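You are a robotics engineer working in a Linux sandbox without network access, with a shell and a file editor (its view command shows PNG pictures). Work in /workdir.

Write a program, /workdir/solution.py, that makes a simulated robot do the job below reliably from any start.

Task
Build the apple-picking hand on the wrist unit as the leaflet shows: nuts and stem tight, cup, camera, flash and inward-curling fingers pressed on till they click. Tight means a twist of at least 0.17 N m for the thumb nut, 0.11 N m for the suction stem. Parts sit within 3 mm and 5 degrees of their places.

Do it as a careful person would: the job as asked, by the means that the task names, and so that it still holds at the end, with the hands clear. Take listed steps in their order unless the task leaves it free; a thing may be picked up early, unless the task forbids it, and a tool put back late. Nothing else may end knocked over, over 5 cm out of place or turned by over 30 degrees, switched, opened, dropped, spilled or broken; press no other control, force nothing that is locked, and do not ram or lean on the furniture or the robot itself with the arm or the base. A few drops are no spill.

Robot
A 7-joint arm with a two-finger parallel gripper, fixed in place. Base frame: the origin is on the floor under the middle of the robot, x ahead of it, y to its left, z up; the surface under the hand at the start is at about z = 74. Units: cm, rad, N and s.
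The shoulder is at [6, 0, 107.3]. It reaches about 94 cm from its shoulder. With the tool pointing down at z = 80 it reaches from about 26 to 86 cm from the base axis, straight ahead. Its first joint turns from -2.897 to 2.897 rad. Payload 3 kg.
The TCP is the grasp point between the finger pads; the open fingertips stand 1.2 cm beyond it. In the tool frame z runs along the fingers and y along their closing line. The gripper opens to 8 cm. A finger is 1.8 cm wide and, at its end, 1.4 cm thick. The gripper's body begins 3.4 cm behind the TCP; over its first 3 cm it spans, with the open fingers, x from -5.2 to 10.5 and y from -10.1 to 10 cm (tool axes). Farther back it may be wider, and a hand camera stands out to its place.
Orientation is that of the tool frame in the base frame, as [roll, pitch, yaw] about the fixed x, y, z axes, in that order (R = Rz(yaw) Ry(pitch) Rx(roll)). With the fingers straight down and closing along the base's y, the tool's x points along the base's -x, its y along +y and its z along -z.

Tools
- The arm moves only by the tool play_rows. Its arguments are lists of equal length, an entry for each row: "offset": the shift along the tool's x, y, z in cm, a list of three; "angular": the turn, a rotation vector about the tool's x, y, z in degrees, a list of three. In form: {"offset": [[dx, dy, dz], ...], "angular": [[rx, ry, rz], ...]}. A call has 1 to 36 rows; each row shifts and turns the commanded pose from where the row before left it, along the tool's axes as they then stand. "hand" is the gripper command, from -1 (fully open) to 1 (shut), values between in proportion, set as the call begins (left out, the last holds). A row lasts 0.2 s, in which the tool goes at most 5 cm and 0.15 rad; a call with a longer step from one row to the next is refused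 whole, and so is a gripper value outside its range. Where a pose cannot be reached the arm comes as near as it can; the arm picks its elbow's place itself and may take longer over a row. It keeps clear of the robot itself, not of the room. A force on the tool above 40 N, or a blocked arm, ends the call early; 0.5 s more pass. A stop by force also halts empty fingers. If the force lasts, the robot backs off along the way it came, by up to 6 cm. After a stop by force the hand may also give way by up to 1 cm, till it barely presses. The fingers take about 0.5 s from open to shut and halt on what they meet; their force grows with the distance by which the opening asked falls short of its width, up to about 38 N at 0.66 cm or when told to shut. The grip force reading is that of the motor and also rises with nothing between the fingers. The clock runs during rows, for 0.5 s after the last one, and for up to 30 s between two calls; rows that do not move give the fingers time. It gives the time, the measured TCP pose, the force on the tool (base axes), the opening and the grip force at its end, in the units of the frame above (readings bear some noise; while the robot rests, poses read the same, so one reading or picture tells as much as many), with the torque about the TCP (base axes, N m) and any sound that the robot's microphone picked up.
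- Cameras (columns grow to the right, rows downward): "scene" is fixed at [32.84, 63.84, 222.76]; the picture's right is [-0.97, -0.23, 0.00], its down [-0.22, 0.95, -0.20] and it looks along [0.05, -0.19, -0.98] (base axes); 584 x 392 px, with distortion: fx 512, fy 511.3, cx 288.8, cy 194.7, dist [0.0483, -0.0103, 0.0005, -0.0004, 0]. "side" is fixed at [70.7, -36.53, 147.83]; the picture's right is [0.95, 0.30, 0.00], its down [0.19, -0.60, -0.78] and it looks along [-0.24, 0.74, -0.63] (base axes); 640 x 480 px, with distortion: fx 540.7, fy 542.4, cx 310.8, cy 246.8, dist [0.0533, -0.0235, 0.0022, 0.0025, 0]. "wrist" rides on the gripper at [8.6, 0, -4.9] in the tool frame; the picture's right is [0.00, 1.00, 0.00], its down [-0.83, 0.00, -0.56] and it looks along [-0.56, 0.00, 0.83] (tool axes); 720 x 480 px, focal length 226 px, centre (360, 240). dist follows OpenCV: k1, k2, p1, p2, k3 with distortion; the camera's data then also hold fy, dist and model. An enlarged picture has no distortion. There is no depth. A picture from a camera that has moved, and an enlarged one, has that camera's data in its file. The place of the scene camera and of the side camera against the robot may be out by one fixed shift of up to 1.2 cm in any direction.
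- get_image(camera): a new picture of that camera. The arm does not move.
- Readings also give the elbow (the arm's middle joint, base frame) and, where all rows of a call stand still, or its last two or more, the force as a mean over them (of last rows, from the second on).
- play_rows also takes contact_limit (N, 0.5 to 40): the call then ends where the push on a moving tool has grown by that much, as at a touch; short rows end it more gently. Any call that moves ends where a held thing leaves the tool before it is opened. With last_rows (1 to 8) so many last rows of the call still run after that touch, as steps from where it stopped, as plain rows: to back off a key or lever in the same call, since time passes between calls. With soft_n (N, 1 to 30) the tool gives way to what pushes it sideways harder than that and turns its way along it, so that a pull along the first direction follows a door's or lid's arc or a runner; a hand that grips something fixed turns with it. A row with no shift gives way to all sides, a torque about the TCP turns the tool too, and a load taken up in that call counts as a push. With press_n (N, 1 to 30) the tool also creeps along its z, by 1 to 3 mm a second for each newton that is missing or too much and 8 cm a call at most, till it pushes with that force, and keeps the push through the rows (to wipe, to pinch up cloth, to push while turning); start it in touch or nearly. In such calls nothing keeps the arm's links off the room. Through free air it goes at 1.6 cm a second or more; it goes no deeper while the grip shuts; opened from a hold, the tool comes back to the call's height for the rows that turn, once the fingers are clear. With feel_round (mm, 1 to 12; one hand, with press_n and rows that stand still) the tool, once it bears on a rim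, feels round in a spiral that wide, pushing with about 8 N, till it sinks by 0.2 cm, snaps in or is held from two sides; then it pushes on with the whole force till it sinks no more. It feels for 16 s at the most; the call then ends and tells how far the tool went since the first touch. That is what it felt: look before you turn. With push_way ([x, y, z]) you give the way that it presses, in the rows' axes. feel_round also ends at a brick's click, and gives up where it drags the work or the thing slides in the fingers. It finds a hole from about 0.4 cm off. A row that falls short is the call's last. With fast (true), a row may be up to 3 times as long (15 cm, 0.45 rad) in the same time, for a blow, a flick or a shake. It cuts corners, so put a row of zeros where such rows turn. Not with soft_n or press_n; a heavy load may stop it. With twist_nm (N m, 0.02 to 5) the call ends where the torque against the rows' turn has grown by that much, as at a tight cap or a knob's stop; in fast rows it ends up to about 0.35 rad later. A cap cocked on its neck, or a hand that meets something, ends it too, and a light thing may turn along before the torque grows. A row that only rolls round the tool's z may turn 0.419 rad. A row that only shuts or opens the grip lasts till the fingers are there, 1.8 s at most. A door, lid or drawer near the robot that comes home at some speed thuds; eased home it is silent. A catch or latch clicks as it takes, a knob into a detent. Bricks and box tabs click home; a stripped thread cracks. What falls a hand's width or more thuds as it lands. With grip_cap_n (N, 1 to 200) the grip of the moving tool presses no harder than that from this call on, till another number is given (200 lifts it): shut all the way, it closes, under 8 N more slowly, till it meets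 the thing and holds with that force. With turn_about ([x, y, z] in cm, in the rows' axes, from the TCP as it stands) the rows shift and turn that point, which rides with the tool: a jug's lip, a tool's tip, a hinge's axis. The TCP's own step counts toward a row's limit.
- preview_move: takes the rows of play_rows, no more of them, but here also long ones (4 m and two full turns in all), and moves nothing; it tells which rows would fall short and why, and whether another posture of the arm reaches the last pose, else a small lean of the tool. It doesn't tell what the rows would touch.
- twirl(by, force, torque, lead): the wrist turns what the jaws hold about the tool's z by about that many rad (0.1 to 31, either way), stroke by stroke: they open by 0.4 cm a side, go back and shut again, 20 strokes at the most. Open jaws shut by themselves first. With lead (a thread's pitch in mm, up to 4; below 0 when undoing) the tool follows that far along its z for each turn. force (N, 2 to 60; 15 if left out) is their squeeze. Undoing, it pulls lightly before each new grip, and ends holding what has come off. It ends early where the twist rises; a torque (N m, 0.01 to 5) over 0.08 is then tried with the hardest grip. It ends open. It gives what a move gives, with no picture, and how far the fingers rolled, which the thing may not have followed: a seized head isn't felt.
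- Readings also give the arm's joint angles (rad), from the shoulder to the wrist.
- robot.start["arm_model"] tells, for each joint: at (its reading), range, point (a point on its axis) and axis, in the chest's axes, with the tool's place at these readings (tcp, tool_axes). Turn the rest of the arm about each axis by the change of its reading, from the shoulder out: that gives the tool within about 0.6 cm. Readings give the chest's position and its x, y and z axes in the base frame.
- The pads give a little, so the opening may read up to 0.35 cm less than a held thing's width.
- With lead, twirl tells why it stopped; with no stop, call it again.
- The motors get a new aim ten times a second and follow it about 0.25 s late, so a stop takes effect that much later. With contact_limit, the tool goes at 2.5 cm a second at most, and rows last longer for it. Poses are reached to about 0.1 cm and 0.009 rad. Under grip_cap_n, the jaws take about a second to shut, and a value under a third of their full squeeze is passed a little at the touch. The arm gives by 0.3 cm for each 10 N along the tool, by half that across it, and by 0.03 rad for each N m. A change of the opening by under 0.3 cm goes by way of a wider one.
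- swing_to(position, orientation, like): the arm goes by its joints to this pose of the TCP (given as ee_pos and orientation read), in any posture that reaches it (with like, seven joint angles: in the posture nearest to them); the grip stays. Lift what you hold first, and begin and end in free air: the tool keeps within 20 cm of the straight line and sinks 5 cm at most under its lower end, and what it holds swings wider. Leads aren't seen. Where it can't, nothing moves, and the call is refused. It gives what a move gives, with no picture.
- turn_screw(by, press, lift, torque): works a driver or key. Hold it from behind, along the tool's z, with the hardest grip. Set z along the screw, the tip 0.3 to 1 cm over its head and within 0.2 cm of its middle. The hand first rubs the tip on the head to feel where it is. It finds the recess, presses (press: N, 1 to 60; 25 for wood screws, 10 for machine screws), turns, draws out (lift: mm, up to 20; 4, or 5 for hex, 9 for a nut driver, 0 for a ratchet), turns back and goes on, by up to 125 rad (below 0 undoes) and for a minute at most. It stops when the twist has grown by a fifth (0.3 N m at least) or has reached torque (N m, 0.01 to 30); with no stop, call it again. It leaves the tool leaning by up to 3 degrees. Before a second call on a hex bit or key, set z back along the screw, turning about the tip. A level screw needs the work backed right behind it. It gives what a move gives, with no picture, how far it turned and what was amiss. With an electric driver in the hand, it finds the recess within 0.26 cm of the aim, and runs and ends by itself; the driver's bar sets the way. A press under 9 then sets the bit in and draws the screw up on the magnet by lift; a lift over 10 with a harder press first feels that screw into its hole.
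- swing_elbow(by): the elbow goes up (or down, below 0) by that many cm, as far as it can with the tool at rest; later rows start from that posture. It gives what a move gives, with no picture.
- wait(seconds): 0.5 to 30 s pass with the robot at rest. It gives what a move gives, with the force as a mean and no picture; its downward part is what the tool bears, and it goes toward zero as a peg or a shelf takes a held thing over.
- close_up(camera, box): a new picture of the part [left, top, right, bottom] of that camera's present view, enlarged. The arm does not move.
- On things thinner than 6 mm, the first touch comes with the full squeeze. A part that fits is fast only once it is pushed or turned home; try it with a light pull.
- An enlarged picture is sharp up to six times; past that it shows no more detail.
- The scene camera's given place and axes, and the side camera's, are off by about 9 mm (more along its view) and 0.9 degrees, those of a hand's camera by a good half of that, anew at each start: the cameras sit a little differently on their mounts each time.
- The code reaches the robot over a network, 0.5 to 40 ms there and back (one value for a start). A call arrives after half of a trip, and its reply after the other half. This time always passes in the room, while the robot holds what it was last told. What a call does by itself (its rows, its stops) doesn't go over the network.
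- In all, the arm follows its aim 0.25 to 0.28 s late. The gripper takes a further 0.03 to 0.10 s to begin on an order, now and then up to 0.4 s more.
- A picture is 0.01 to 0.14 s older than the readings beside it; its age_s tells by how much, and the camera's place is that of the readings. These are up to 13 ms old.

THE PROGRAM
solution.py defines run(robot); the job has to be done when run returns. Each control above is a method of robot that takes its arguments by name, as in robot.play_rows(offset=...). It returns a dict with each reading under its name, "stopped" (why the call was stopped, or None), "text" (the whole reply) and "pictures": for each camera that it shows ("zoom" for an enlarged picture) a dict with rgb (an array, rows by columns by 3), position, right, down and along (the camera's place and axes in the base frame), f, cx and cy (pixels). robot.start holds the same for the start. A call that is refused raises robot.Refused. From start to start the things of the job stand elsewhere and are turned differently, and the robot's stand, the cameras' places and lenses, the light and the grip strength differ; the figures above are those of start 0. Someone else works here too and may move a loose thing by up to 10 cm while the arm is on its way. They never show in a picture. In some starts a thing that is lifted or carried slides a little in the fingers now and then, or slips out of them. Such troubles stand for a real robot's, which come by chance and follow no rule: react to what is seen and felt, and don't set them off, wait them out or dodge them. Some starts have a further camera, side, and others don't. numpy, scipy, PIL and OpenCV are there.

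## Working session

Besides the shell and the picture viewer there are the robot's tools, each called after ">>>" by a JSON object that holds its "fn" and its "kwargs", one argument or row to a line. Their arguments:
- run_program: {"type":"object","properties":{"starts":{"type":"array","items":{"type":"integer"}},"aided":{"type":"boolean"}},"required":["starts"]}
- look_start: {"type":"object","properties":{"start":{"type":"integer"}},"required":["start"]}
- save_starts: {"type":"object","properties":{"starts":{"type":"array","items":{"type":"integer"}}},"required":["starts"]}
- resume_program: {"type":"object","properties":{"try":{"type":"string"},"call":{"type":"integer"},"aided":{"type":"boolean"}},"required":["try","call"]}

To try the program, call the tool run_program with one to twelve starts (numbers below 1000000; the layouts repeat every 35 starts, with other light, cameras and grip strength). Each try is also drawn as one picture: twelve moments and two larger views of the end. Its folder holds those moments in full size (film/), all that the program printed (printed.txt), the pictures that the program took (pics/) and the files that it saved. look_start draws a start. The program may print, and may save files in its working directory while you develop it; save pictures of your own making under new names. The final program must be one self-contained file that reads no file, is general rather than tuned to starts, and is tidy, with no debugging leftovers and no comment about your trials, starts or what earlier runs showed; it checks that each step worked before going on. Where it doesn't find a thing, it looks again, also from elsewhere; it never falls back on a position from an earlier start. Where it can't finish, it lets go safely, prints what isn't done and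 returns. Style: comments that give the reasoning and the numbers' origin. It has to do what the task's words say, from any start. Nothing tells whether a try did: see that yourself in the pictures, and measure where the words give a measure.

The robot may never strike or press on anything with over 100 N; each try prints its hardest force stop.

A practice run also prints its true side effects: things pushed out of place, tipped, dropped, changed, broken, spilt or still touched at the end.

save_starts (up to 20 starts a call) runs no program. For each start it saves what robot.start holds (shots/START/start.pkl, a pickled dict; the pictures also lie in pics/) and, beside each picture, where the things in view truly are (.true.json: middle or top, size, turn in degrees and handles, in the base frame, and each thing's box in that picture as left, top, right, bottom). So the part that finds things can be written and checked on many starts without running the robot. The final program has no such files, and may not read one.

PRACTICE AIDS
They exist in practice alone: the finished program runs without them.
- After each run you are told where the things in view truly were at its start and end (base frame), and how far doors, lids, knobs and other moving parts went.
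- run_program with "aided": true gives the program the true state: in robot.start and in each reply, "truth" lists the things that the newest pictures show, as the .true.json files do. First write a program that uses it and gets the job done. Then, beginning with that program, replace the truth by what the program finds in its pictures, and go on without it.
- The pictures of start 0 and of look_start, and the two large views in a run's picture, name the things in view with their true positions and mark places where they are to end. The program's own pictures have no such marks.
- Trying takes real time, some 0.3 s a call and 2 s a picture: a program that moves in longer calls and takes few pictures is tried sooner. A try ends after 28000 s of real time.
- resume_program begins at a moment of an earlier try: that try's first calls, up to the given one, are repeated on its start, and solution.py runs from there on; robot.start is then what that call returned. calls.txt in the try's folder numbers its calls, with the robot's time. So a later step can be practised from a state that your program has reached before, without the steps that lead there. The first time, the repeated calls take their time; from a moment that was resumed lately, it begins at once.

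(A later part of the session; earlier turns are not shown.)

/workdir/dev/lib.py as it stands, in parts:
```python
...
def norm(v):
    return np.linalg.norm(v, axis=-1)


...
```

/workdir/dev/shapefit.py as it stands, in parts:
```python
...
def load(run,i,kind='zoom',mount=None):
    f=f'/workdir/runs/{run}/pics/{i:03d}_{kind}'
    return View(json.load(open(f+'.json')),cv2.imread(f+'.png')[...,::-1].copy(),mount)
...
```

>>> {"fn": "run_program", "kwargs": {
  "starts": [25,26,27,28,29,30,31,32,33,34]
}}

```text
start 25: the program ran to its end; ended at 970 s after 643 calls; force stops 0; side effects: none; picture: runs/035_start25/film.png
truly, at the start (base frame, cm): drive gear middle [31.2, 68.5, 74.8], turned 25.0 degrees; knuckle block middle [18.7, 49.5, 75.9], turned 62.0 degrees; knuckle block middle [4.7, 48.4, 75.9], turned -130.0 degrees; knuckle block middle [20.4, 56.7, 75.9], turned -47.0 degrees; three-armed cover middle [34.1, 49.8, 75.1], turned -160.0 degrees; thumb nut middle [60.4, 13.9, 75.2], turned 45.0 degrees; thumb nut middle [52.4, 45.4, 75.2], turned -97.0 degrees; thumb nut middle [43.8, 19.6, 75.2], turned -40.0 degrees; suction stem middle [23.6, 31.1, 75.6], turned 116.0 degrees; suction cup middle [28.5, 61.5, 75.4], turned -43.0 degrees; fruit camera middle [61.9, 33.8, 75.6], turned -177.0 degrees; flash head middle [63.6, -3.3, 75.6], turned -136.0 degrees; curved finger middle [79.1, 9.0, 80.6], turned -141.0 degrees; curved finger middle [51.0, 20.4, 79.4], turned -63.0 degrees; curved finger middle [68.4, 31.7, 79.4], turned 69.0 degrees
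truly, at the end (base frame, cm): drive gear middle [48.1, 33.9, 80.6], turned -22.0 degrees; knuckle block middle [50.7, 36.6, 81.7], turned 45.0 degrees; knuckle block middle [49.0, 30.4, 81.7], turned -74.0 degrees; knuckle block middle [44.6, 34.9, 81.7], turned 165.0 degrees; three-armed cover middle [47.3, 33.1, 82.5], turned -45.0 degrees; thumb nut middle [44.7, 30.5, 83.3], turned 56.0 degrees; thumb nut middle [52.7, 32.7, 83.3], turned 140.0 degrees; thumb nut middle [46.8, 38.6, 83.3], turned -30.0 degrees; suction stem middle [48.1, 33.9, 85.3], turned 162.0 degrees; suction cup middle [48.1, 33.9, 87.4], turned -73.0 degrees; fruit camera middle [41.2, 40.8, 80.3], turned -45.0 degrees; flash head middle [54.9, 27.1, 80.2], turned -76.0 degrees; curved finger middle [49.3, 29.6, 87.6], turned -73.0 degrees; curved finger middle [51.3, 37.1, 87.6], turned 46.0 degrees; curved finger middle [43.8, 35.1, 87.6], turned 165.0 degrees
The hand is built.

start 26: the program ran to its end; ended at 978 s after 644 calls; force stops 0; side effects: none; picture: runs/035_start26/film.png
truly, at the start (base frame, cm): drive gear middle [27.7, 48.1, 74.8], turned -96.0 degrees; knuckle block middle [21.8, 51.7, 75.9], turned -99.0 degrees; knuckle block middle [35.0, 37.8, 75.9], turned 91.0 degrees; knuckle block middle [36.3, 54.6, 75.9], turned -180.0 degrees; three-armed cover middle [6.3, 59.5, 75.1], turned -169.0 degrees; thumb nut middle [49.9, 50.6, 75.2], turned -114.0 degrees; thumb nut middle [55.7, 21.1, 75.2], turned -68.0 degrees; thumb nut middle [52.7, 9.1, 75.2], turned -108.0 degrees; suction stem middle [35.8, 16.8, 75.6], turned -65.0 degrees; suction cup middle [29.9, 68.1, 75.4], turned -59.0 degrees; fruit camera middle [44.7,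 16.1, 75.6], turned 172.0 degrees; flash head middle [82.6, 8.5, 75.6], turned -5.0 degrees; curved finger middle [76.8, 25.8, 80.6], turned -148.0 degrees; curved finger middle [72.8, 13.3, 79.4], turned 18.0 degrees; curved finger middle [73.7, 4.2, 79.4], turned -143.0 degrees
truly, at the end (base frame, cm): drive gear middle [48.1, 33.9, 80.6], turned -126.0 degrees; knuckle block middle [49.1, 30.2, 81.7], turned -75.0 degrees; knuckle block middle [50.8, 36.6, 81.7], turned 45.0 degrees; knuckle block middle [44.4, 34.9, 81.7], turned 165.0 degrees; three-armed cover middle [49.2, 33.5, 82.5], turned 75.0 degrees; thumb nut middle [46.8, 38.6, 83.3], turned -121.0 degrees; thumb nut middle [52.7, 32.7, 83.3], turned -70.0 degrees; thumb nut middle [44.7, 30.5, 83.3], turned -111.0 degrees; suction stem middle [48.1, 33.9, 85.3], turned 14.0 degrees; suction cup middle [48.1, 33.9, 87.4], turned -89.0 degrees; fruit camera middle [41.2, 40.8, 80.3], turned 135.0 degrees; flash head middle [54.9, 27.1, 80.2], turned 100.0 degrees; curved finger middle [51.4, 37.1, 87.6], turned 45.0 degrees; curved finger middle [43.6, 35.1, 87.6], turned 165.0 degrees; curved finger middle [49.3, 29.4, 87.6], turned -76.0 degrees
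knuckle block: a knuckle block had to be found again
The hand is built.

start 27: the program ran to its end; ended at 1019 s after 672 calls; force stops 0; side effects: none; picture: runs/035_start27/film.png
truly, at the start (base frame, cm): drive gear middle [4.1, 69.2, 74.8], turned 96.0 degrees; knuckle block middle [42.3, 34.9, 75.9], turned 122.0 degrees; knuckle block middle [33.7, 46.7, 75.9], turned -106.0 degrees; knuckle block middle [8.9, 73.9, 75.9], turned -162.0 degrees; three-armed cover middle [42.3, 69.3, 75.1], turned -107.0 degrees; thumb nut middle [63.6, 26.9, 75.2], turned 44.0 degrees; thumb nut middle [54.3, 50.9, 75.2], turned -162.0 degrees; thumb nut middle [54.4, 34.0, 75.2], turned -56.0 degrees; suction stem middle [23.9, 53.0, 75.6], turned -119.0 degrees; suction cup middle [20.2, 49.3, 75.4], turned -121.0 degrees; fruit camera middle [46.5, 27.0, 75.6], turned 152.0 degrees; flash head middle [53.6, 40.4, 75.6], turned 13.0 degrees; curved finger middle [78.8, 40.5, 79.4], turned 164.0 degrees; curved finger middle [80.3, 35.7, 79.4], turned -144.0 degrees; curved finger middle [59.4, 32.0, 79.4], turned 136.0 degrees
truly, at the end (base frame, cm): drive gear middle [41.0, 55.1, 80.6], turned 5.0 degrees; knuckle block middle [37.4, 56.1, 81.7], turned 165.0 degrees; knuckle block middle [43.7, 57.9, 81.7], turned 45.0 degrees; knuckle block middle [42.0, 51.4, 81.7], turned -75.0 degrees; three-armed cover middle [40.7, 56.3, 82.5], turned -165.0 degrees; thumb nut middle [37.6, 51.8, 83.3], turned 109.0 degrees; thumb nut middle [45.6, 53.9, 83.3], turned 123.0 degrees; thumb nut middle [39.8, 59.8, 83.3], turned -116.0 degrees; suction stem middle [41.0, 55.2, 85.3], turned -44.0 degrees; suction cup middle [41.0, 55.2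, 87.4], turned -136.0 degrees; fruit camera middle [34.2, 62.0, 80.3], turned 135.0 degrees; flash head middle [47.9, 48.3, 80.2], turned 28.0 degrees; curved finger middle [36.6, 56.3, 87.6], turned 164.0 degrees; curved finger middle [42.2, 50.6, 87.6], turned -74.0 degrees; curved finger middle [44.2, 58.4, 87.6], turned 45.0 degrees
The hand is built.

start 28: the program ran to its end; ended at 1099 s after 724 calls; force stops 0; side effects: none; picture: runs/035_start28/film.png
truly, at the start (base frame, cm): drive gear middle [37.8, 70.0, 74.8], turned -123.0 degrees; knuckle block middle [41.1, 14.4, 75.9], turned 151.0 degrees; knuckle block middle [34.9, 35.4, 75.9], turned 7.0 degrees; knuckle block middle [64.8, 53.2, 75.9], turned -43.0 degrees; three-armed cover middle [49.6, 54.4, 75.1], turned -134.0 degrees; thumb nut middle [46.8, 8.5, 75.2], turned -122.0 degrees; thumb nut middle [60.3, 33.9, 75.2], turned 119.0 degrees; thumb nut middle [33.9, 25.6, 75.2], turned -46.0 degrees; suction stem middle [27.7, 43.2, 75.6], turned -115.0 degrees; suction cup middle [41.9, 41.4, 75.4], turned -172.0 degrees; fruit camera middle [36.1, 7.0, 75.6], turned 145.0 degrees; flash head middle [27.8, 23.6, 75.6], turned -129.0 degrees; curved finger middle [64.6, 23.7, 79.4], turned 41.0 degrees; curved finger middle [30.7, 12.4, 79.4], turned -81.0 degrees; curved finger middle [62.7, 11.2, 79.4], turned 94.0 degrees
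truly, at the end (base frame, cm): drive gear middle [48.0, 30.0, 80.6], turned -136.0 degrees; knuckle block middle [46.0, 33.3, 81.7], turned 120.0 degrees; knuckle block middle [51.6, 30.0, 81.7], turned 0.0 degrees; knuckle block middle [46.0, 26.7, 81.7], turned -120.0 degrees; three-armed cover middle [46.8, 30.1, 82.5], turned -90.0 degrees; thumb nut middle [43.2, 30.0, 83.3], turned -164.0 degrees; thumb nut middle [50.4, 25.8, 83.3], turned -148.0 degrees; thumb nut middle [50.4, 34.2, 83.3], turned -54.0 degrees; suction stem middle [48.0, 30.0, 85.3], turned -124.0 degrees; suction cup middle [48.0, 30.0, 87.4], turned -68.0 degrees; fruit camera middle [48.0, 39.7, 80.3], turned -90.0 degrees; flash head middle [48.0, 20.3, 80.2], turned 127.0 degrees; curved finger middle [52.4, 30.0, 87.6], turned 0.0 degrees; curved finger middle [45.6, 26.0, 87.6], turned -121.0 degrees; curved finger middle [45.6, 34.0, 87.6], turned 120.0 degrees
thumb nut: stopped while rising: stopped in row 1: the held thing left the tool; the commanded pose is now the measured one
The hand is built.

start 29: the program ran to its end; ended at 1161 s after 731 calls; force stops 0; side effects: none; picture: runs/035_start29/film.png
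truly, at the start (base frame, cm): drive gear middle [49.4, 47.6, 74.8], turned -73.0 degrees; knuckle block middle [47.7, 24.9, 75.9], turned -92.0 degrees; knuckle block middle [19.4, 46.6, 75.9], turned 113.0 degrees; knuckle block middle [29.7, 52.3, 75.9], turned -30.0 degrees; three-armed cover middle [35.7, 62.1, 75.1], turned -141.0 degrees; thumb nut middle [69.3, 6.6, 75.2], turned -177.0 degrees; thumb nut middle [41.5, 32.2, 75.2], turned 159.0 degrees; thumb nut middle [80.5, 33.3, 75.2], turned -144.0 degrees; suction stem middle [48.8, 40.1, 75.6], turned -58.0 degrees; suction cup middle [38.5, 41.9, 75.4], turned 13.0 degrees; fruit camera middle [72.8, 41.7, 75.6], turned 31.0 degrees; flash head middle [84.4, 18.7, 75.6], turned -29.0 degrees; curved finger middle [74.3, 2.3, 75.0], turned -16.0 degrees; curved finger middle [92.3, 28.1, 79.4], turned 3.0 degrees; curved finger middle [96.1, 6.9, 79.4], turned -67.0 degrees
truly, at the end (base frame, cm): drive gear middle [62.2, 34.0, 80.6], turned -93.0 degrees; knuckle block middle [64.9, 36.6, 81.7], turned 45.0 degrees; knuckle block middle [63.2, 30.5, 81.7], turned -75.0 degrees; knuckle block middle [58.6, 35.0, 81.7], turned 165.0 degrees; three-armed cover middle [62.0, 35.1, 82.5], turned -165.0 degrees; thumb nut middle [58.8, 30.5, 83.3], turned -174.0 degrees; thumb nut middle [61.0, 38.6, 83.3], turned 114.0 degrees; thumb nut middle [66.9, 32.7, 83.3], turned 112.0 degrees; suction stem middle [62.2, 33.9, 85.3], turned 8.0 degrees; suction cup middle [62.2, 33.9, 87.4], turned -3.0 degrees; fruit camera middle [55.4, 40.8, 80.3], turned 135.0 degrees; flash head middle [69.1, 27.1, 80.2], turned 46.0 degrees; curved finger middle [65.5, 37.2, 87.6], turned 45.0 degrees; curved finger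 middle [57.8, 35.2, 87.6], turned 165.0 degrees; curved finger middle [63.4, 29.7, 87.6], turned -75.0 degrees; peg board middle [74.8, 18.0, 75.1], turned -46.0 degrees
drive gear: a drive gear had to be found again
curved finger: the curved finger is not seen in the fingers
The hand is built.

start 30: the program ran to its end; ended at 1220 s after 771 calls; force stops 0; side effects: none; picture: runs/035_start30/film.png
truly, at the start (base frame, cm): drive gear middle [28.6, 34.3, 74.8], turned 100.0 degrees; knuckle block middle [25.6, 81.4, 75.9], turned -154.0 degrees; knuckle block middle [26.8, 70.7, 75.9], turned -26.0 degrees; knuckle block middle [11.7, 55.3, 75.9], turned -66.0 degrees; three-armed cover middle [34.6, 62.3, 75.1], turned -65.0 degrees; thumb nut middle [33.8, 19.4, 75.2], turned 60.0 degrees; thumb nut middle [38.8, 30.6, 75.2], turned -7.0 degrees; thumb nut middle [62.2, 1.7, 75.2], turned 168.0 degrees; suction stem middle [46.4, 28.4, 75.6], turned 31.0 degrees; suction cup middle [23.5, 48.5, 75.4], turned 84.0 degrees; fruit camera middle [53.0, 23.3, 75.6], turned -102.0 degrees; flash head middle [46.1, 47.9, 75.6], turned -99.0 degrees; curved finger middle [60.0, 7.0, 79.4], turned 91.0 degrees; curved finger middle [50.8, 40.4, 80.2], turned -108.0 degrees; curved finger middle [73.2, 32.7, 79.4], turned 32.0 degrees
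truly, at the end (base frame, cm): drive gear middle [41.1, 41.0, 80.6], turned 160.0 degrees; knuckle block middle [42.1, 37.3, 81.7], turned -75.0 degrees; knuckle block middle [37.3, 42.0, 81.7], turned 165.0 degrees; knuckle block middle [43.7, 43.8, 81.7], turned 45.0 degrees; three-armed cover middle [40.1, 40.1, 82.5], turned -45.0 degrees; thumb nut middle [39.8, 45.6, 83.3], turned 101.0 degrees; thumb nut middle [45.6, 39.8, 83.3], turned -29.0 degrees; thumb nut middle [37.6, 37.6, 83.3], turned -45.0 degrees; suction stem middle [41.0, 41.0, 85.3], turned 37.0 degrees; suction cup middle [41.0, 41.0, 87.4], turned -11.0 degrees; fruit camera middle [34.2, 47.9, 80.3], turned 136.0 degrees; flash head middle [47.9, 34.2, 80.2], turned 156.0 degrees; curved finger middle [42.3, 36.5, 87.6], turned -74.0 degrees; curved finger middle [44.3, 44.3, 87.6], turned 45.0 degrees; curved finger middle [36.5, 42.2, 87.6], turned 165.0 degrees
knuckle block: a knuckle block had to be found again
knuckle block: stopped while travelling: stopped in row 4: the held thing left the tool; the commanded pose is now the measured one
knuckle block: stopped while travelling: stopped in row 1: the held thing left the tool; the commanded pose is now the measured one
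suction cup: stopped while travelling: stopped in row 11: the held thing left the tool; the commanded pose is now the measured one
curved finger: stopped while travelling: stopped in row 8: the held thing left the tool; the commanded pose is now the measured one
curved finger: the curved finger has fallen
The hand is built.

start 31: the program ran to its end; ended at 1010 s after 677 calls; force stops 0; side effects: none; picture: runs/035_start31/film.png
truly, at the start (base frame, cm): drive gear middle [70.8, 7.5, 74.8], turned 100.0 degrees; knuckle block middle [76.1, 24.6, 75.9], turned 11.0 degrees; knuckle block middle [76.0, -11.2, 75.9], turned 100.0 degrees; knuckle block middle [49.1, 15.1, 75.9], turned -133.0 degrees; three-armed cover middle [64.0, 33.0, 75.1], turned 75.0 degrees; thumb nut middle [67.5, -14.5, 75.2], turned -129.0 degrees; thumb nut middle [49.7, -32.7, 75.2], turned 78.0 degrees; thumb nut middle [47.1, 5.1, 75.2], turned -141.0 degrees; suction stem middle [59.8, 9.6, 75.6], turned 151.0 degrees; suction cup middle [71.7, 19.3, 75.4], turned 106.0 degrees; fruit camera middle [46.6, -39.0, 75.6], turned 134.0 degrees; flash head middle [78.7, -1.1, 75.6], turned 116.0 degrees; curved finger middle [50.0, -19.5, 79.4], turned -174.0 degrees; curved finger middle [48.4, -11.4, 79.4], turned 40.0 degrees; curved finger middle [72.5, -19.4, 79.4], turned 95.0 degrees
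truly, at the end (base frame, cm): drive gear middle [63.0, -5.0, 80.6], turned 117.0 degrees; knuckle block middle [61.0, -8.3, 81.7], turned -120.0 degrees; knuckle block middle [66.7, -5.0, 81.7], turned 0.0 degrees; knuckle block middle [61.1, -1.7, 81.7], turned 120.0 degrees; three-armed cover middle [63.7, -3.9, 82.5], turned 150.0 degrees; thumb nut middle [65.4, -9.2, 83.3], turned 108.0 degrees; thumb nut middle [58.2, -5.0, 83.3], turned 78.0 degrees; thumb nut middle [65.4, -0.8, 83.3], turned -172.0 degrees; suction stem middle [63.0, -5.0, 85.3], turned 54.0 degrees; suction cup middle [63.0, -5.0, 87.4], turned 91.0 degrees; fruit camera middle [63.0, 4.7, 80.3], turned 90.0 degrees; flash head middle [63.0, -14.7, 80.2], turned -169.0 degrees; curved finger middle [60.6, -9.0, 87.6], turned -120.0 degrees; curved finger middle [60.7, -1.0, 87.6], turned 121.0 degrees; curved finger middle [67.5, -5.0, 87.6], turned 0.0 degrees
The hand is built.

start 32: the program ran to its end; ended at 1088 s after 706 calls; force stops 0; side effects: none; picture: runs/035_start32/film.png
truly, at the start (base frame, cm): drive gear middle [35.4, 50.8, 74.8], turned 102.0 degrees; knuckle block middle [58.4, 58.8, 75.9], turned 136.0 degrees; knuckle block middle [39.5, 39.8, 75.9], turned 100.0 degrees; knuckle block middle [49.8, 63.4, 75.9], turned -75.0 degrees; three-armed cover middle [31.4, 73.2, 75.1], turned 142.0 degrees; thumb nut middle [65.6, 52.5, 75.2], turned 53.0 degrees; thumb nut middle [49.8, 27.0, 75.2], turned 152.0 degrees; thumb nut middle [59.8, 22.5, 75.2], turned -37.0 degrees; suction stem middle [19.9, 58.3, 75.6], turned 177.0 degrees; suction cup middle [42.5, 54.9, 75.4], turned 75.0 degrees; fruit camera middle [64.4, 28.4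, 75.6], turned -52.0 degrees; flash head middle [63.8, 36.7, 75.6], turned 24.0 degrees; curved finger middle [46.4, 23.0, 79.4], turned -128.0 degrees; curved finger middle [70.0, 47.8, 79.4], turned 74.0 degrees; curved finger middle [56.9, 26.2, 79.4], turned -40.0 degrees
truly, at the end (base frame, cm): drive gear middle [51.6, 44.5, 80.6], turned 87.0 degrees; knuckle block middle [48.1, 45.5, 81.7], turned 164.0 degrees; knuckle block middle [54.2, 47.2, 81.7], turned 45.0 degrees; knuckle block middle [52.6, 40.9, 81.7], turned -75.0 degrees; three-armed cover middle [51.3, 45.7, 82.5], turned -165.0 degrees; thumb nut middle [56.3, 43.3, 83.3], turned 36.0 degrees; thumb nut middle [50.4, 49.2, 83.3], turned 131.0 degrees; thumb nut middle [48.2, 41.1, 83.3], turned 38.0 degrees; suction stem middle [51.6, 44.5, 85.3], turned 139.0 degrees; suction cup middle [51.6, 44.5, 87.4], turned -166.0 degrees; fruit camera middle [44.8, 51.4, 80.3], turned 135.0 degrees; flash head middle [58.5, 37.7, 80.2], turned 114.0 degrees; curved finger middle [47.3, 45.7, 87.6], turned 164.0 degrees; curved finger middle [54.8, 47.8, 87.6], turned 45.0 degrees; curved finger middle [52.8, 40.1, 87.6], turned -76.0 degrees
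curved finger: the curved finger sits badly in the fingers
The hand is built.

start 33: the program ran to its end; ended at 1008 s after 665 calls; force stops 0; side effects: none; picture: runs/035_start33/film.png
truly, at the start (base frame, cm): drive gear middle [44.6, 25.1, 74.8], turned 154.0 degrees; knuckle block middle [34.6, 78.8, 75.9], turned -12.0 degrees; knuckle block middle [35.5, 46.9, 75.9], turned -23.0 degrees; knuckle block middle [11.9, 49.8, 75.9], turned -159.0 degrees; three-armed cover middle [32.2, 59.0, 75.1], turned -26.0 degrees; thumb nut middle [42.7, 17.8, 75.2], turned -148.0 degrees; thumb nut middle [34.0, 25.8, 75.2], turned -50.0 degrees; thumb nut middle [52.4, 16.0, 75.2], turned -95.0 degrees; suction stem middle [4.5, 58.8, 75.6], turned 42.0 degrees; suction cup middle [31.1, 30.8, 75.4], turned -176.0 degrees; fruit camera middle [59.8, 29.3, 75.6], turned -94.0 degrees; flash head middle [77.7, 14.3, 75.6], turned 122.0 degrees; curved finger middle [56.3, 38.6, 80.2], turned -16.0 degrees; curved finger middle [72.1, 12.8, 79.4], turned -173.0 degrees; curved finger middle [65.5, 13.6, 79.4], turned 50.0 degrees
truly, at the end (base frame, cm): drive gear middle [48.1, 41.0, 80.6], turned -146.0 degrees; knuckle block middle [49.1, 37.3, 81.7], turned -75.0 degrees; knuckle block middle [50.8, 43.6, 81.7], turned 45.0 degrees; knuckle block middle [44.6, 41.9, 81.7], turned 166.0 degrees; three-armed cover middle [49.2, 40.7, 82.5], turned 75.0 degrees; thumb nut middle [46.8, 45.6, 83.3], turned -170.0 degrees; thumb nut middle [52.7, 39.8, 83.3], turned -51.0 degrees; thumb nut middle [44.7, 37.6, 83.3], turned -98.0 degrees; suction stem middle [48.1, 41.0, 85.3], turned -18.0 degrees; suction cup middle [48.1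, 41.0, 87.4], turned -176.0 degrees; fruit camera middle [41.2, 47.9, 80.3], turned 135.0 degrees; flash head middle [54.9, 34.2, 80.2], turned -178.0 degrees; curved finger middle [51.3, 44.2, 87.6], turned 46.0 degrees; curved finger middle [49.3, 36.5, 87.6], turned -75.0 degrees; curved finger middle [43.9, 42.1, 87.6], turned 166.0 degrees; hand leaflet middle [59.1, 63.7, 87.3], turned -32.0 degrees
The hand is built.

start 34: the program ran to its end; ended at 941 s after 617 calls; force stops 0; side effects: none; picture: runs/035_start34/film.png
truly, at the start (base frame, cm): drive gear middle [44.0, 26.5, 74.8], turned -84.0 degrees; knuckle block middle [57.1, 17.2, 75.9], turned -154.0 degrees; knuckle block middle [35.2, 43.7, 75.9], turned 127.0 degrees; knuckle block middle [21.3, 47.5, 75.9], turned 9.0 degrees; three-armed cover middle [46.4, 56.0, 75.1], turned -18.0 degrees; thumb nut middle [68.8, 39.8, 75.2], turned -8.0 degrees; thumb nut middle [53.6, 13.2, 75.2], turned -178.0 degrees; thumb nut middle [47.5, 12.0, 75.2], turned -150.0 degrees; suction stem middle [62.7, 45.4, 75.6], turned 137.0 degrees; suction cup middle [42.4, 36.4, 75.4], turned 74.0 degrees; fruit camera middle [81.7, 8.7, 75.6], turned 179.0 degrees; flash head middle [60.6, 6.2, 75.6], turned 162.0 degrees; curved finger middle [70.2, 21.8, 79.4], turned 23.0 degrees; curved finger middle [74.5, 1.6, 79.4], turned 3.0 degrees; curved finger middle [62.1, 19.8, 79.4], turned 173.0 degrees
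truly, at the end (base frame, cm): drive gear middle [55.1, 33.9, 80.6], turned -84.0 degrees; knuckle block middle [57.7, 36.5, 81.7], turned 45.0 degrees; knuckle block middle [51.4, 34.9, 81.7], turned 165.0 degrees; knuckle block middle [56.2, 30.3, 81.7], turned -75.0 degrees; three-armed cover middle [54.3, 33.0, 82.5], turned -44.0 degrees; thumb nut middle [59.8, 32.7, 83.3], turned 20.0 degrees; thumb nut middle [53.9, 38.6, 83.3], turned 162.0 degrees; thumb nut middle [51.8, 30.5, 83.3], turned -165.0 degrees; suction stem middle [55.2, 33.9, 85.3], turned -157.0 degrees; suction cup middle [55.2, 33.9, 87.4], turned 133.0 degrees; fruit camera middle [48.3, 40.8, 80.3], turned 135.0 degrees; flash head middle [62.0, 27.1, 80.2], turned -138.0 degrees; curved finger middle [50.6, 35.1, 87.6], turned 164.0 degrees; curved finger middle [56.4, 29.6, 87.6], turned -75.0 degrees; curved finger middle [58.2, 37.1, 87.6], turned 45.0 degrees
The hand is built.
```

```bash
cd /workdir; cat > /tmp/off.py <<'E'
import numpy as np
# per start: unit yaw of first channel, nuts, gear, knuckles (x,y,yaw), fingers (x,y,yaw)
D={25:(45,[(44.7,30.5),(52.7,32.7),(46.8,38.6),(48.1,33.9)],(48.1,33.9),[(50.7,36.6,45),(49.0,30.4,-74),(44.6,34.9,165)],[(49.3,29.6,-73),(51.3,37.1,46),(43.8,35.1,165)]),
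26:(45,[(46.8,38.6),(52.7,32.7),(44.7,30.5),(48.1,33.9)],(48.1,33.9),[(49.1,30.2,-75),(50.8,36.6,45),(44.4,34.9,165)],[(51.4,37.1,45),(43.6,35.1,165),(49.3,29.4,-76)]),
27:(45,[(37.6,51.8),(45.6,53.9),(39.8,59.8),(41.0,55.2)],(41.0,55.1),[(37.4,56.1,165),(43.7,57.9,45),(42.0,51.4,-75)],[(36.6,56.3,164),(42.2,50.6,-74),(44.2,58.4,45)]),
28:(0,[(48,30)],(48,30),[(46.0,33.3,120),(51.6,30.0,0),(46.0,26.7,-120)],[(52.4,30.0,0),(45.6,26.0,-121),(45.6,34.0,120)]),
29:(45,[(58.8,30.5),(61.0,38.6),(66.9,32.7),(62.2,33.9)],(62.2,34.0),[(64.9,36.6,45),(63.2,30.5,-75),(58.6,35.0,165)],[(65.5,37.2,45),(57.8,35.2,165),(63.4,29.7,-75)]),
30:(45,[(39.8,45.6),(45.6,39.8),(37.6,37.6),(41,41)],(41.1,41.0),[(42.1,37.3,-75),(37.3,42.0,165),(43.7,43.8,45)],[(42.3,36.5,-74),(44.3,44.3,45),(36.5,42.2,165)]),
31:(0,[(63,-5)],(63,-5),[(61.0,-8.3,-120),(66.7,-5.0,0),(61.1,-1.7,120)],[(60.6,-9.0,-120),(60.7,-1.0,121),(67.5,-5.0,0)]),
32:(45,[(56.3,43.3),(50.4,49.2),(48.2,41.1),(51.6,44.5)],(51.6,44.5),[(48.1,45.5,164),(54.2,47.2,45),(52.6,40.9,-75)],[(47.3,45.7,164),(54.8,47.8,45),(52.8,40.1,-76)]),
33:(45,[(46.8,45.6),(52.7,39.8),(44.7,37.6),(48.1,41.0)],(48.1,41.0),[(49.1,37.3,-75),(50.8,43.6,45),(44.6,41.9,166)],[(51.3,44.2,46),(49.3,36.5,-75),(43.9,42.1,166)]),
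34:(45,[(59.8,32.7),(53.9,38.6),(51.8,30.5),(55.2,33.9)],(55.1,33.9),[(57.7,36.5,45),(51.4,34.9,165),(56.2,30.3,-75)],[(50.6,35.1,164),(56.4,29.6,-75),(58.2,37.1,45)])}
for s,(a0,n,g,K,F) in D.items():
    c=np.mean(n,0); o=[]
    for L,r in ((K,3.8),(F,4.6)):
        row=[]
        for x,y,a in L:
            b=a0+120*round((a-a0)/120); u=np.array([np.cos(np.radians(b)),np.sin(np.radians(b))]); d=np.array([x,y])-c-r*u
            row.append('%+.1f(%d°)'%(10*np.sign(d@u)*np.linalg.norm(d),abs(a-b)))
        o.append(' '.join(row))
    print(s,'gear %.1f'%(10*np.linalg.norm(g-c)),'| knuckles mm',o[0],'| fingers mm',o[1])
E
python3 /tmp/off.py; ls runs/035_start33 runs/035_start33/film; python3 -c "
import json,glob
f=glob.glob('shots/0/pics/*scene*.true.json')+glob.glob('shots/0/*scene*.true.json'); d=json.load(open(f[0])); d=d if isinstance(d,list) else list(d.values())[0]
print([t for t in d if 'finger' in t['name']][0]); print(sorted({t['name'] for t in d}))"
```

```text
25 gear 0.4 | knuckles mm -0.6(0°) -1.6(1°) -2.0(0°) | fingers mm -1.2(2°) -0.8(1°) -1.7(0°)
26 gear 0.4 | knuckles mm +0.7(0°) +0.4(0°) +0.1(0°) | fingers mm -1.1(0°) +0.4(0°) +0.9(1°)
27 gear 0.7 | knuckles mm -0.9(0°) +0.4(0°) +1.1(0°) | fingers mm -0.8(1°) +1.3(1°) -0.6(0°)
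28 gear 0.0 | knuckles mm +1.0(0°) -2.0(0°) +1.0(0°) | fingers mm -2.0(0°) +1.0(1°) +1.0(0°)
29 gear 0.8 | knuckles mm -0.2(0°) -2.5(0°) -1.0(0°) | fingers mm +0.3(0°) +0.9(0°) -2.2(0°)
30 gear 1.0 | knuckles mm +1.2(0°) +0.3(0°) +1.1(0°) | fingers mm +1.2(1°) +0.7(0°) +0.6(0°)
31 gear 0.0 | knuckles mm +1.0(0°) -1.0(0°) +0.1(0°) | fingers mm +1.0(0°) +0.2(1°) -1.0(0°)
32 gear 0.4 | knuckles mm -1.5(1°) -1.1(0°) -0.5(0°) | fingers mm -1.2(1°) -0.8(0°) -0.2(1°)
33 gear 0.3 | knuckles mm +0.5(0°) -0.9(0°) -2.1(1°) | fingers mm -0.6(1°) +0.7(0°) -2.8(1°)
34 gear 0.8 | knuckles mm -2.0(0°) +1.0(0°) -0.6(0°) | fingers mm +1.3(1°) -1.2(0°) -2.4(0°)
runs/035_start33:
calls.txt
film
film.png
pics
printed.txt
solution.py

runs/035_start33/film:
00_0s.png
01_64s.png
02_88s.png
03_129s.png
04_184s.png
05_256s.png
06_322s.png
07_448s.png
08_619s.png
09_804s.png
10_891s.png
11_1008s.pngTraceback (most recent call last):
  File "<string>", line 4, in <module>
    print([t for t in d if 'finger' in t['name']][0]); print(sorted({t['name'] for t in d}))
                      ^
TypeError: 'float' object is not iterable
```

View /workdir/runs/035_start33/film.png

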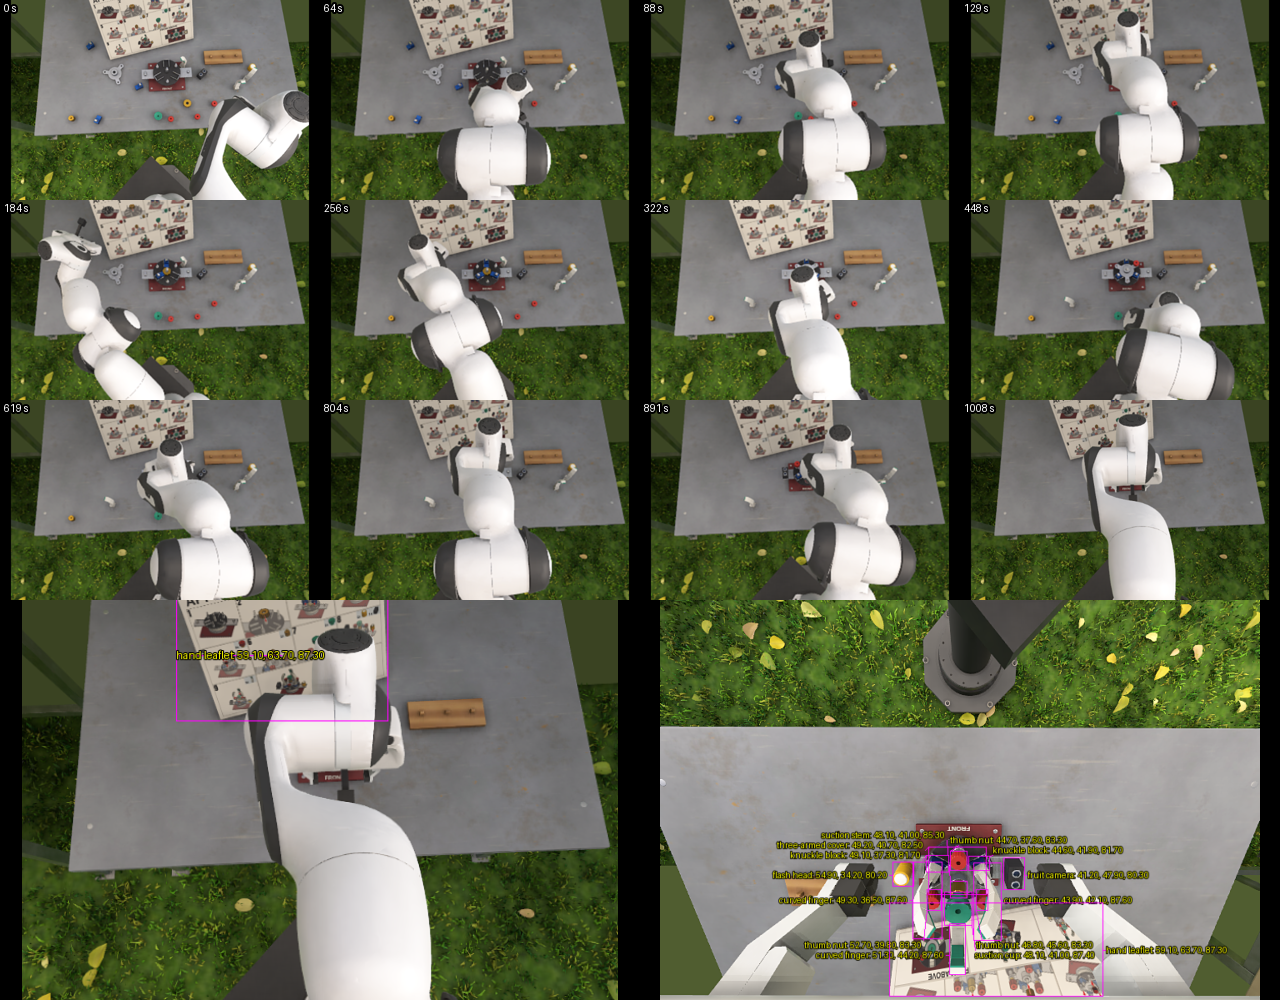

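View /workdir/runs/035_start30/film.png

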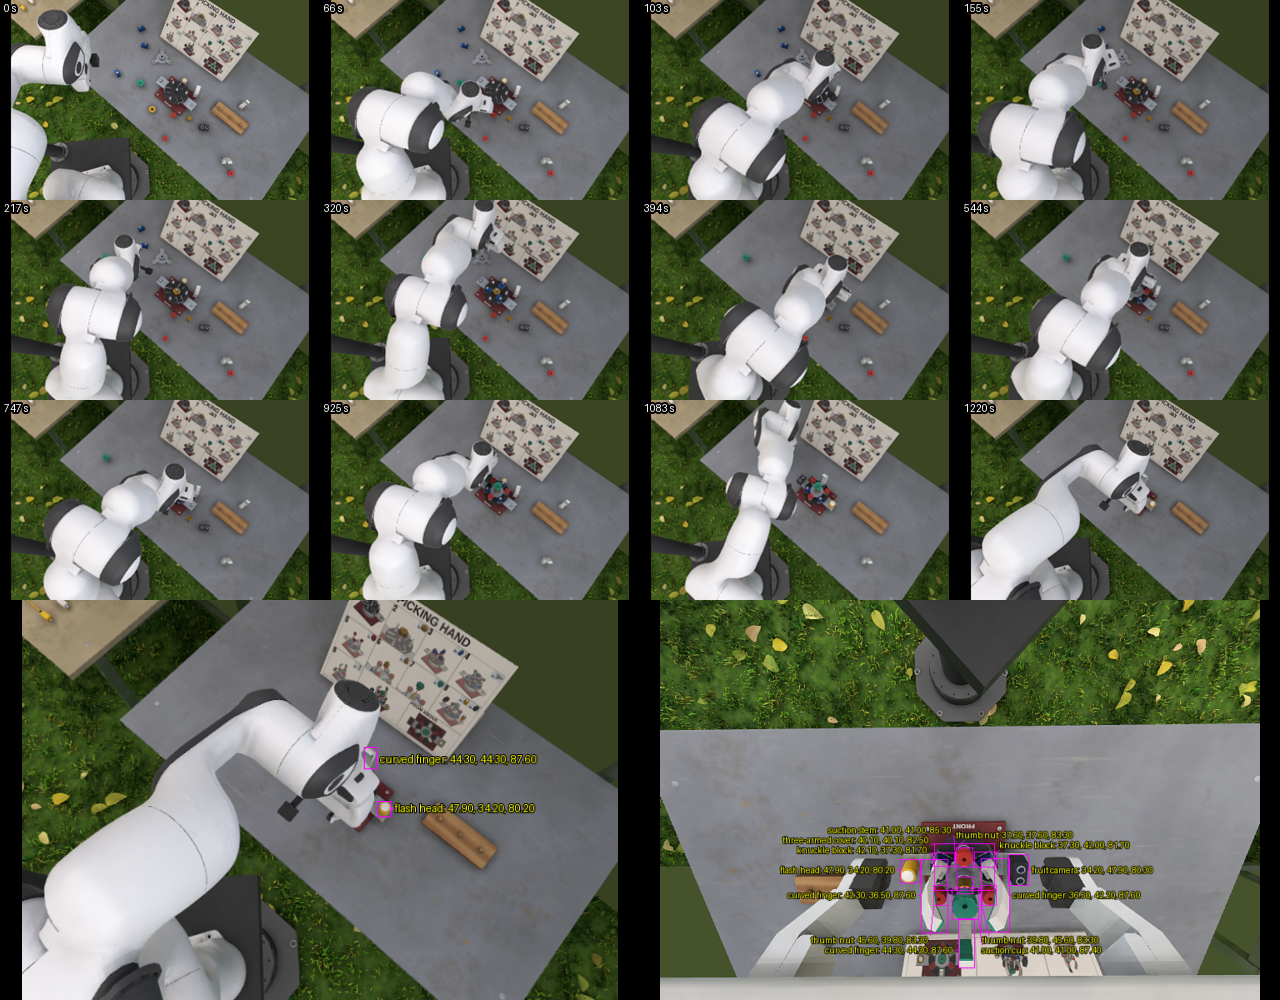

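```bash
cd /workdir; cat > /tmp/kn.py <<'E'
import re,glob,numpy as np
K=[];F=[];pairs=[]
for f in sorted(glob.glob('runs/0[23]*/log.txt')):
    if int(f[5:8])<26: continue
    k={};g={}
    for l in open(f):
        m=re.search(r'measure (knuckle block|curved finger) h=(\S+) \[(.*?)\]',l)
        if m and m[2]!='None' and abs(float(m[2]))<.25:
            p=np.array(m[3].split(),float); ch=round((np.degrees(np.arctan2(p[1],p[0]))-90)/120)%3
            (k if m[1][0]=='k' else g)[ch]=np.hypot(*p[:2])-(3.8 if m[1][0]=='k' else 4.6)
    pairs+=[(c,k[c],g[c]) for c in k if c in g]
    if f[5:8]=='034': print(f,{c:(round(k[c],2),round(g[c],2)) for c in sorted(k)})
p=np.array(pairs); print(len(p),'knuckle mean %.3f sd %.3f min %.2f max %.2f | finger mean %.3f sd %.3f min %.2f max %.2f corr %.2f'%(p[:,1].mean(),p[:,1].std(),p[:,1].min(),p[:,1].max(),p[:,2].mean(),p[:,2].std(),p[:,2].min(),p[:,2].max(),np.corrcoef(p[:,1],p[:,2])[0,1]))
for c in range(3): q=p[p[:,0]==c]; print(c,q[:,1:].mean(0).round(3),q[:,1:].std(0).round(3))
E
python3 /tmp/kn.py | sed 's/np.float64//g'; grep -n -i -B1 -A8 "channel" dev/src/b_shapes.py | head -90
```

```text
runs/034_start129/log.txt {0: ((-0.1), (0.09)), 1: ((0.02), (0.18)), 2: ((0.02), (-0.02))}
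runs/034_start55/log.txt {0: ((-0.13), (-0.15)), 1: ((-0.16), (-0.06)), 2: ((-0.11), (-0.01))}
runs/034_start57/log.txt {0: ((-0.26), (-0.17)), 1: ((-0.02), (0.02)), 2: ((-0.13), (-0.16))}
runs/034_start94/log.txt {0: ((-0.16), (-0.04)), 1: ((-0.06), (0.09)), 2: ((-0.14), (-0.09))}
88 knuckle mean -0.050 sd 0.079 min -0.26 max 0.11 | finger mean -0.025 sd 0.095 min -0.34 max 0.18 corr 0.54
0 [-0.082 -0.042] [0.089 0.08 ]
1 [-0.029 -0.   ] [0.073 0.11 ]
2 [-0.039 -0.032] [0.062 0.088]
8-STUDS = (30 * DEG, 150 * DEG, 270 * DEG)        # bearings round the unit's shaft
9:CHANNELS = (90 * DEG, 210 * DEG, 330 * DEG)
10-STUD_CIRCLE = 4.8
11-DISC_TOP = 5.8
12-BRACKET_TOP = 4.6
13-PEG_OUT = 9.7
14-PLATE = (8.46, 6.97, 0.8)                       # half length, half width, height
15-BOARD = (9.0, 3.5, 1.17)
16-
17-
--
40-                             (lathe((0.29, 7.45), (0.29, 9.37), (0.21, 9.45), **stud), PALE)])
41:    # A channel is three walls, each with a lip that flares outward.
42-    knee, lip = 6.35, 6.72
43-    walls = [box(5.67, 5.82, -1.05, 1.05, DISC_TOP, knee),
44-             np.r_[box(5.67, 5.82, -1.05, 1.05, knee, knee), box(5.8, 5.97, -1.05, 1.05, lip, lip)]]
45-    for side in ((1, 1, 1), (1, -1, 1)):
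46-        walls += [side * box(2.4, 5.96, 1.05, 1.2, DISC_TOP, knee),
47-                  side * np.r_[box(2.4, 5.96, 1.05, 1.2, knee, knee), box(2.4, 5.96, 1.19, 1.36, lip, lip)]]
48:    return Shape(solids + turned(CHANNELS, [(wall, PALE) for wall in walls]), step=0.14)
49-
50-
51-def leaflet_shape():
52-    """A board that leans back from its lower edge, the origin, over a flat foot."""
53-    leaning = pose(R=rot(-30 * DEG * X))
54-    return Shape([(apply(leaning, box(-21.3, 21.3, 0, 0.3, 0, 30.7)), PALE),
55-                  (box(-21.2, 21.2, 0.3, 15.4, 0, 0.2), ANY)], step=0.35)
56-
```

```bash
cd /workdir; n=$(grep -n "measure knuckle" runs/034_start57/log.txt | head -1 | cut -d: -f1); sed -n "$((n-24)),${n}p" runs/034_start57/log.txt | cut -c1-200; cat > /tmp/kn2.py <<'E'
import re,glob,numpy as np
np.set_printoptions(precision=2,suppress=True,linewidth=200)
rows=[]
for f in sorted(glob.glob('runs/0[23]*/log.txt')):
    if int(f[5:8])<22: continue
    for l in open(f):
        m=re.search(r'next_plan == knuckle.*lean (\d+)/(\d+)',l)
        if m: lean=float(m[2])
        m=re.search(r'take vs plan \[(.*?)\]',l)
        if m: vs=np.array(m[1].split(),float)
        m=re.search(r'  off \[(.*?)\]',l)
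        if m: off=np.array(m[1].split(),float)
        m=re.search(r'\. play .* y(\S+) t(\S+) F',l)
        if m: yaw=float(m[1])
        if ' lower True' in l: ty=yaw
        m=re.search(r'measure (knuckle block) h=(\S+) \[(.*?)\]',l)
        if m and m[2]!='None' and abs(float(m[2]))<.25:
            p=np.array(m[3].split(),float); b=np.degrees(np.arctan2(p[1],p[0]))
            rows.append((np.hypot(*p[:2])-3.8,off[0],np.cos(np.radians(ty-b)),lean,vs[0]))
r=np.array(rows); print(len(r),r.mean(0),r.std(0)); print(np.corrcoef(r.T)[0])
for s in (1,-1):
    q=r[r[:,2]*s>0]; print('camera outside' if s>0 else 'camera inside',len(q),q.mean(0),q.std(0),np.percentile(q[:,0],[2,10,50,90,98]))
E
python3 /tmp/kn2.py; grep -n -A14 "^KNUCKLE" dev/src/b_shapes.py | cut -c1-160
```

```text
[77 134/155]     . play offs=1 cont=5 -> [-25.62  -7.81   4.01] y-93.3 t0.1 F [-0.6 -0.4  0.1] Tz 0.04 w 3.56 q7 0.33 q3 0.01     
[78 135/156]     . play offs=1 cont=5 -> [-25.62  -7.69   2.64] y-93.2 t0.1 F [-0.2 -0.3  0.4] Tz -0.04 w 3.56 q7 0.33 q3 0.01     
[78 136/156] homed True [-0.03  0.01 -0.06]
[79 136/157]     . play offs=4 grip=200 hand=1.0 -> [-25.61  -7.67   2.63] y-93.3 t0.1 F [-0.05  0.02 -0.07] Tz -0.01 w 1.93 q7 0.33 q3 0.01     
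[81 138/160]     . play offs=1 cont=5 -> [-25.63  -7.66   6.82] y-93.3 t0.1 F [-0.8 -0.3 -1. ] Tz 0.04 w 1.93 q7 0.33 q3 0.01     
[81 140/160] take vs plan [-0.09  0.   -0.07] [ 0.   -0.   -0.98] bias [ 0.24  0.   -0.1 ] [0.   2.39 0.  ] 0.82/1.0 0.80/1.0 (0s)
[82 140/161]     . play offs=4 -> [-25.67  -7.74  15.24] y-93.3 t0.1 F [-0.3 -0.1  0.4] Tz 0.04 w 1.92 q7 0.33 q3 0.03     
[83 141/164]     . play offs=8 -> [ 0.15  5.3  15.13] y-91.3 t0.1 F [ 0.7 -0.5 -1. ] Tz -0.01 w 1.92 q7 -0.16 q3 -0.06     
[84 143/167]     . play offs=1 cont=5 -> [ 0.09  5.41 10.83] y-90.8 t0.1 F [ 0.3 -0.2  0. ] Tz 0.02 w 1.92 q7 -0.17 q3 -0.05     
[85 146/168] hold knuckle block foot [0. 0. 0.] turn [0. 0. 0.] 0.78/1.0
[85 146/168] carry  (0s)
[86 146/169]     . play offs=1 cont=5 -> [ 0.05  5.14 10.49] y-90.8 t0.2 F [-0.4 -0.5 -0.4] Tz 0.01 w 1.92 q7 -0.17 q3 -0.05     
[87 146/170]     . play offs=1 cont=5 -> [ 0.06  4.79 10.12] y-90.8 t0.1 F [ 0.8  0.6 -0.2] Tz 0.00 w 1.92 q7 -0.17 q3 -0.05     
[88 147/171]     . play offs=1 cont=5 -> [-0.04  4.48  9.73] y-91.2 t0.4 F [ 0.4 -0.8 -0.3] Tz -0.02 w 1.92 q7 -0.17 q3 -0.05     
[88 148/171] homed True [-0.08 -0.04  0.05]
[89 148/174]     . play offs=10 cont=4 -> [-0.02  4.5   8.44] y-91.2 t0.3 F [ 0.4 -1.4  0.9] Tz 0.01 w 1.92 q7 -0.17 q3 -0.05   STOP stopped in row 10: contact  
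[89 151/174] lower True (0s)
[89 151/174]   off [-0.02  0.04  0.01]
[90 151/176]     . play offs=1 -> [-0.02  4.48  8.44] y-91.2 t0.2 F [ 1.9 -1.1  0.7] Tz 0.04 w 1.92 q7 -0.16 q3 -0.05     
[91 151/177]     . play offs=4 hand=0.12 -> [-0.07  4.46  8.44] y-91.2 t0.2 F [ 0.37 -0.3  -0.02] Tz -0.02 w 3.49 q7 -0.16 q3 -0.05     
[92 153/179]     . play offs=1 cont=5 -> [-0.02  4.41 12.51] y-91.2 t0.2 F [0.2 0.  0.5] Tz -0.02 w 3.49 q7 -0.16 q3 -0.05     
[92 155/179] transfer  (0s)
[94 155/180]     . play offs=1 -> [-0.09  4.35 13.59] y-91.2 t0.2 F [0.6 0.4 0.8] Tz 0.02 w 3.49 q7 -0.16 q3 -0.05     
[95 156/183]     . play offs=16 -> [-0.08  4.52 13.43] y23.5 t0.1 F [-0.7 -0.3 -0.5] Tz -0.01 w 3.49 q7 -1.98 q3 0.34     
[96 160/184] measure knuckle block h=-0.06 [-0.03  3.54  5.8 ] y90.1 t0.0 d=[-0.2  -0.17  0.  ] 0.78/0.7 0.82/0.9 (0s)
114:KNUCKLE = Kind('knuckle block', Shape([
115-    (box(-1.79, -0.17, -0.97, 0.97, 0, 1.6), BLUE), (box(-0.17, 1.79, -0.97, 0.97, 0, 2.4), BLUE),
116-    (np.r_[slab(0.5, 0.58, 2.4, 3.6, 0.8), slab(0.37, 0.45, 3.8, 3.8, 0.8)], PALE)]), BLUE,
117-    count=3, lies=(Y, -Y, X, -X, (-0.7, 0, 0.7)),
118-    holds=(hold(1.5, 1.94, x=0.8), hold(1.0, 3.58, line=X, cost=2.0)))
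119-COVER = Kind('three-armed cover', Shape(
120-    [(cylinder(3.16, 0, 0.58, n=32), PALE), (cylinder(1.37, 0.58, 2.2), PALE), hole(0.665, 2.2)]
121-    + turned((0, TURN / 3, 2 * TURN / 3), [(box(2.5, 4.3, -0.89, 0.89, 0, 0.58), PALE),
122-                                           (cylinder(1.01, 0, 0.58, at=(STUD_CIRCLE, 0), n=16), PALE),
123-                                           hole(0.365, 0.58, (STUD_CIRCLE, 0))])), PALE,
124-    fold=3, lies=(Z,),
125-    holds=(*(hold(1.45, 2.74, line=heading(a * DEG)) for a in range(0, 60, 15)),
126-           hold(0.29, 2.02, x=STUD_CIRCLE, cost=6.0)))
127-NUT = Kind('thumb nut', Shape([(cylinder(0.62, 0, 1.13, n=16), WARM), (cylinder(1.22, 1.13, 2.46), RED),
128-                               hole(0.3, 2.46)]), RED,Traceback (most recent call last):
  File "/tmp/kn2.py", line 19, in <module>
    rows.append((np.hypot(*p[:2])-3.8,off[0],np.cos(np.radians(ty-b)),lean,vs[0]))
                                      ^^^
NameError: name 'off' is not defined
```

```bash
cd /workdir; sed -i 's/^rows=\[\]/rows=[]; off=np.zeros(3); bias=0/; s/<22: continue/<23: continue/; s/        if m: vs=np.array(m\[1\].split(),float)/        if m: vs=np.array(m[1].split(),float); bias=float(re.search(r"bias \\[ *(\\S+)",l)[1])/; s/lean,vs\[0\]))/lean,vs[0],bias))/' /tmp/kn2.py; echo "    print(np.corrcoef(q.T)[0])" >> /tmp/kn2.py; python3 /tmp/kn2.py
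```

```text
143 [-0.04 -0.03  0.05  1.26 -0.05  0.09] [0.08 0.08 1.   4.16 0.09 0.09]
[1.   0.27 0.31 0.04 0.1  0.  ]
camera outside 75 [-0.02 -0.06  1.    0.4  -0.06  0.11] [0.07 0.08 0.   2.42 0.09 0.09] [-0.18 -0.12  0.    0.05  0.08]
[ 1.    0.25  0.05  0.1  -0.02  0.05]
camera inside 68 [-0.07  0.01 -1.    2.21 -0.05  0.06] [0.08 0.07 0.   5.31 0.08 0.08] [-0.22 -0.17 -0.08  0.05  0.08]
[ 1.    0.7  -0.16  0.13  0.29 -0.24]
```

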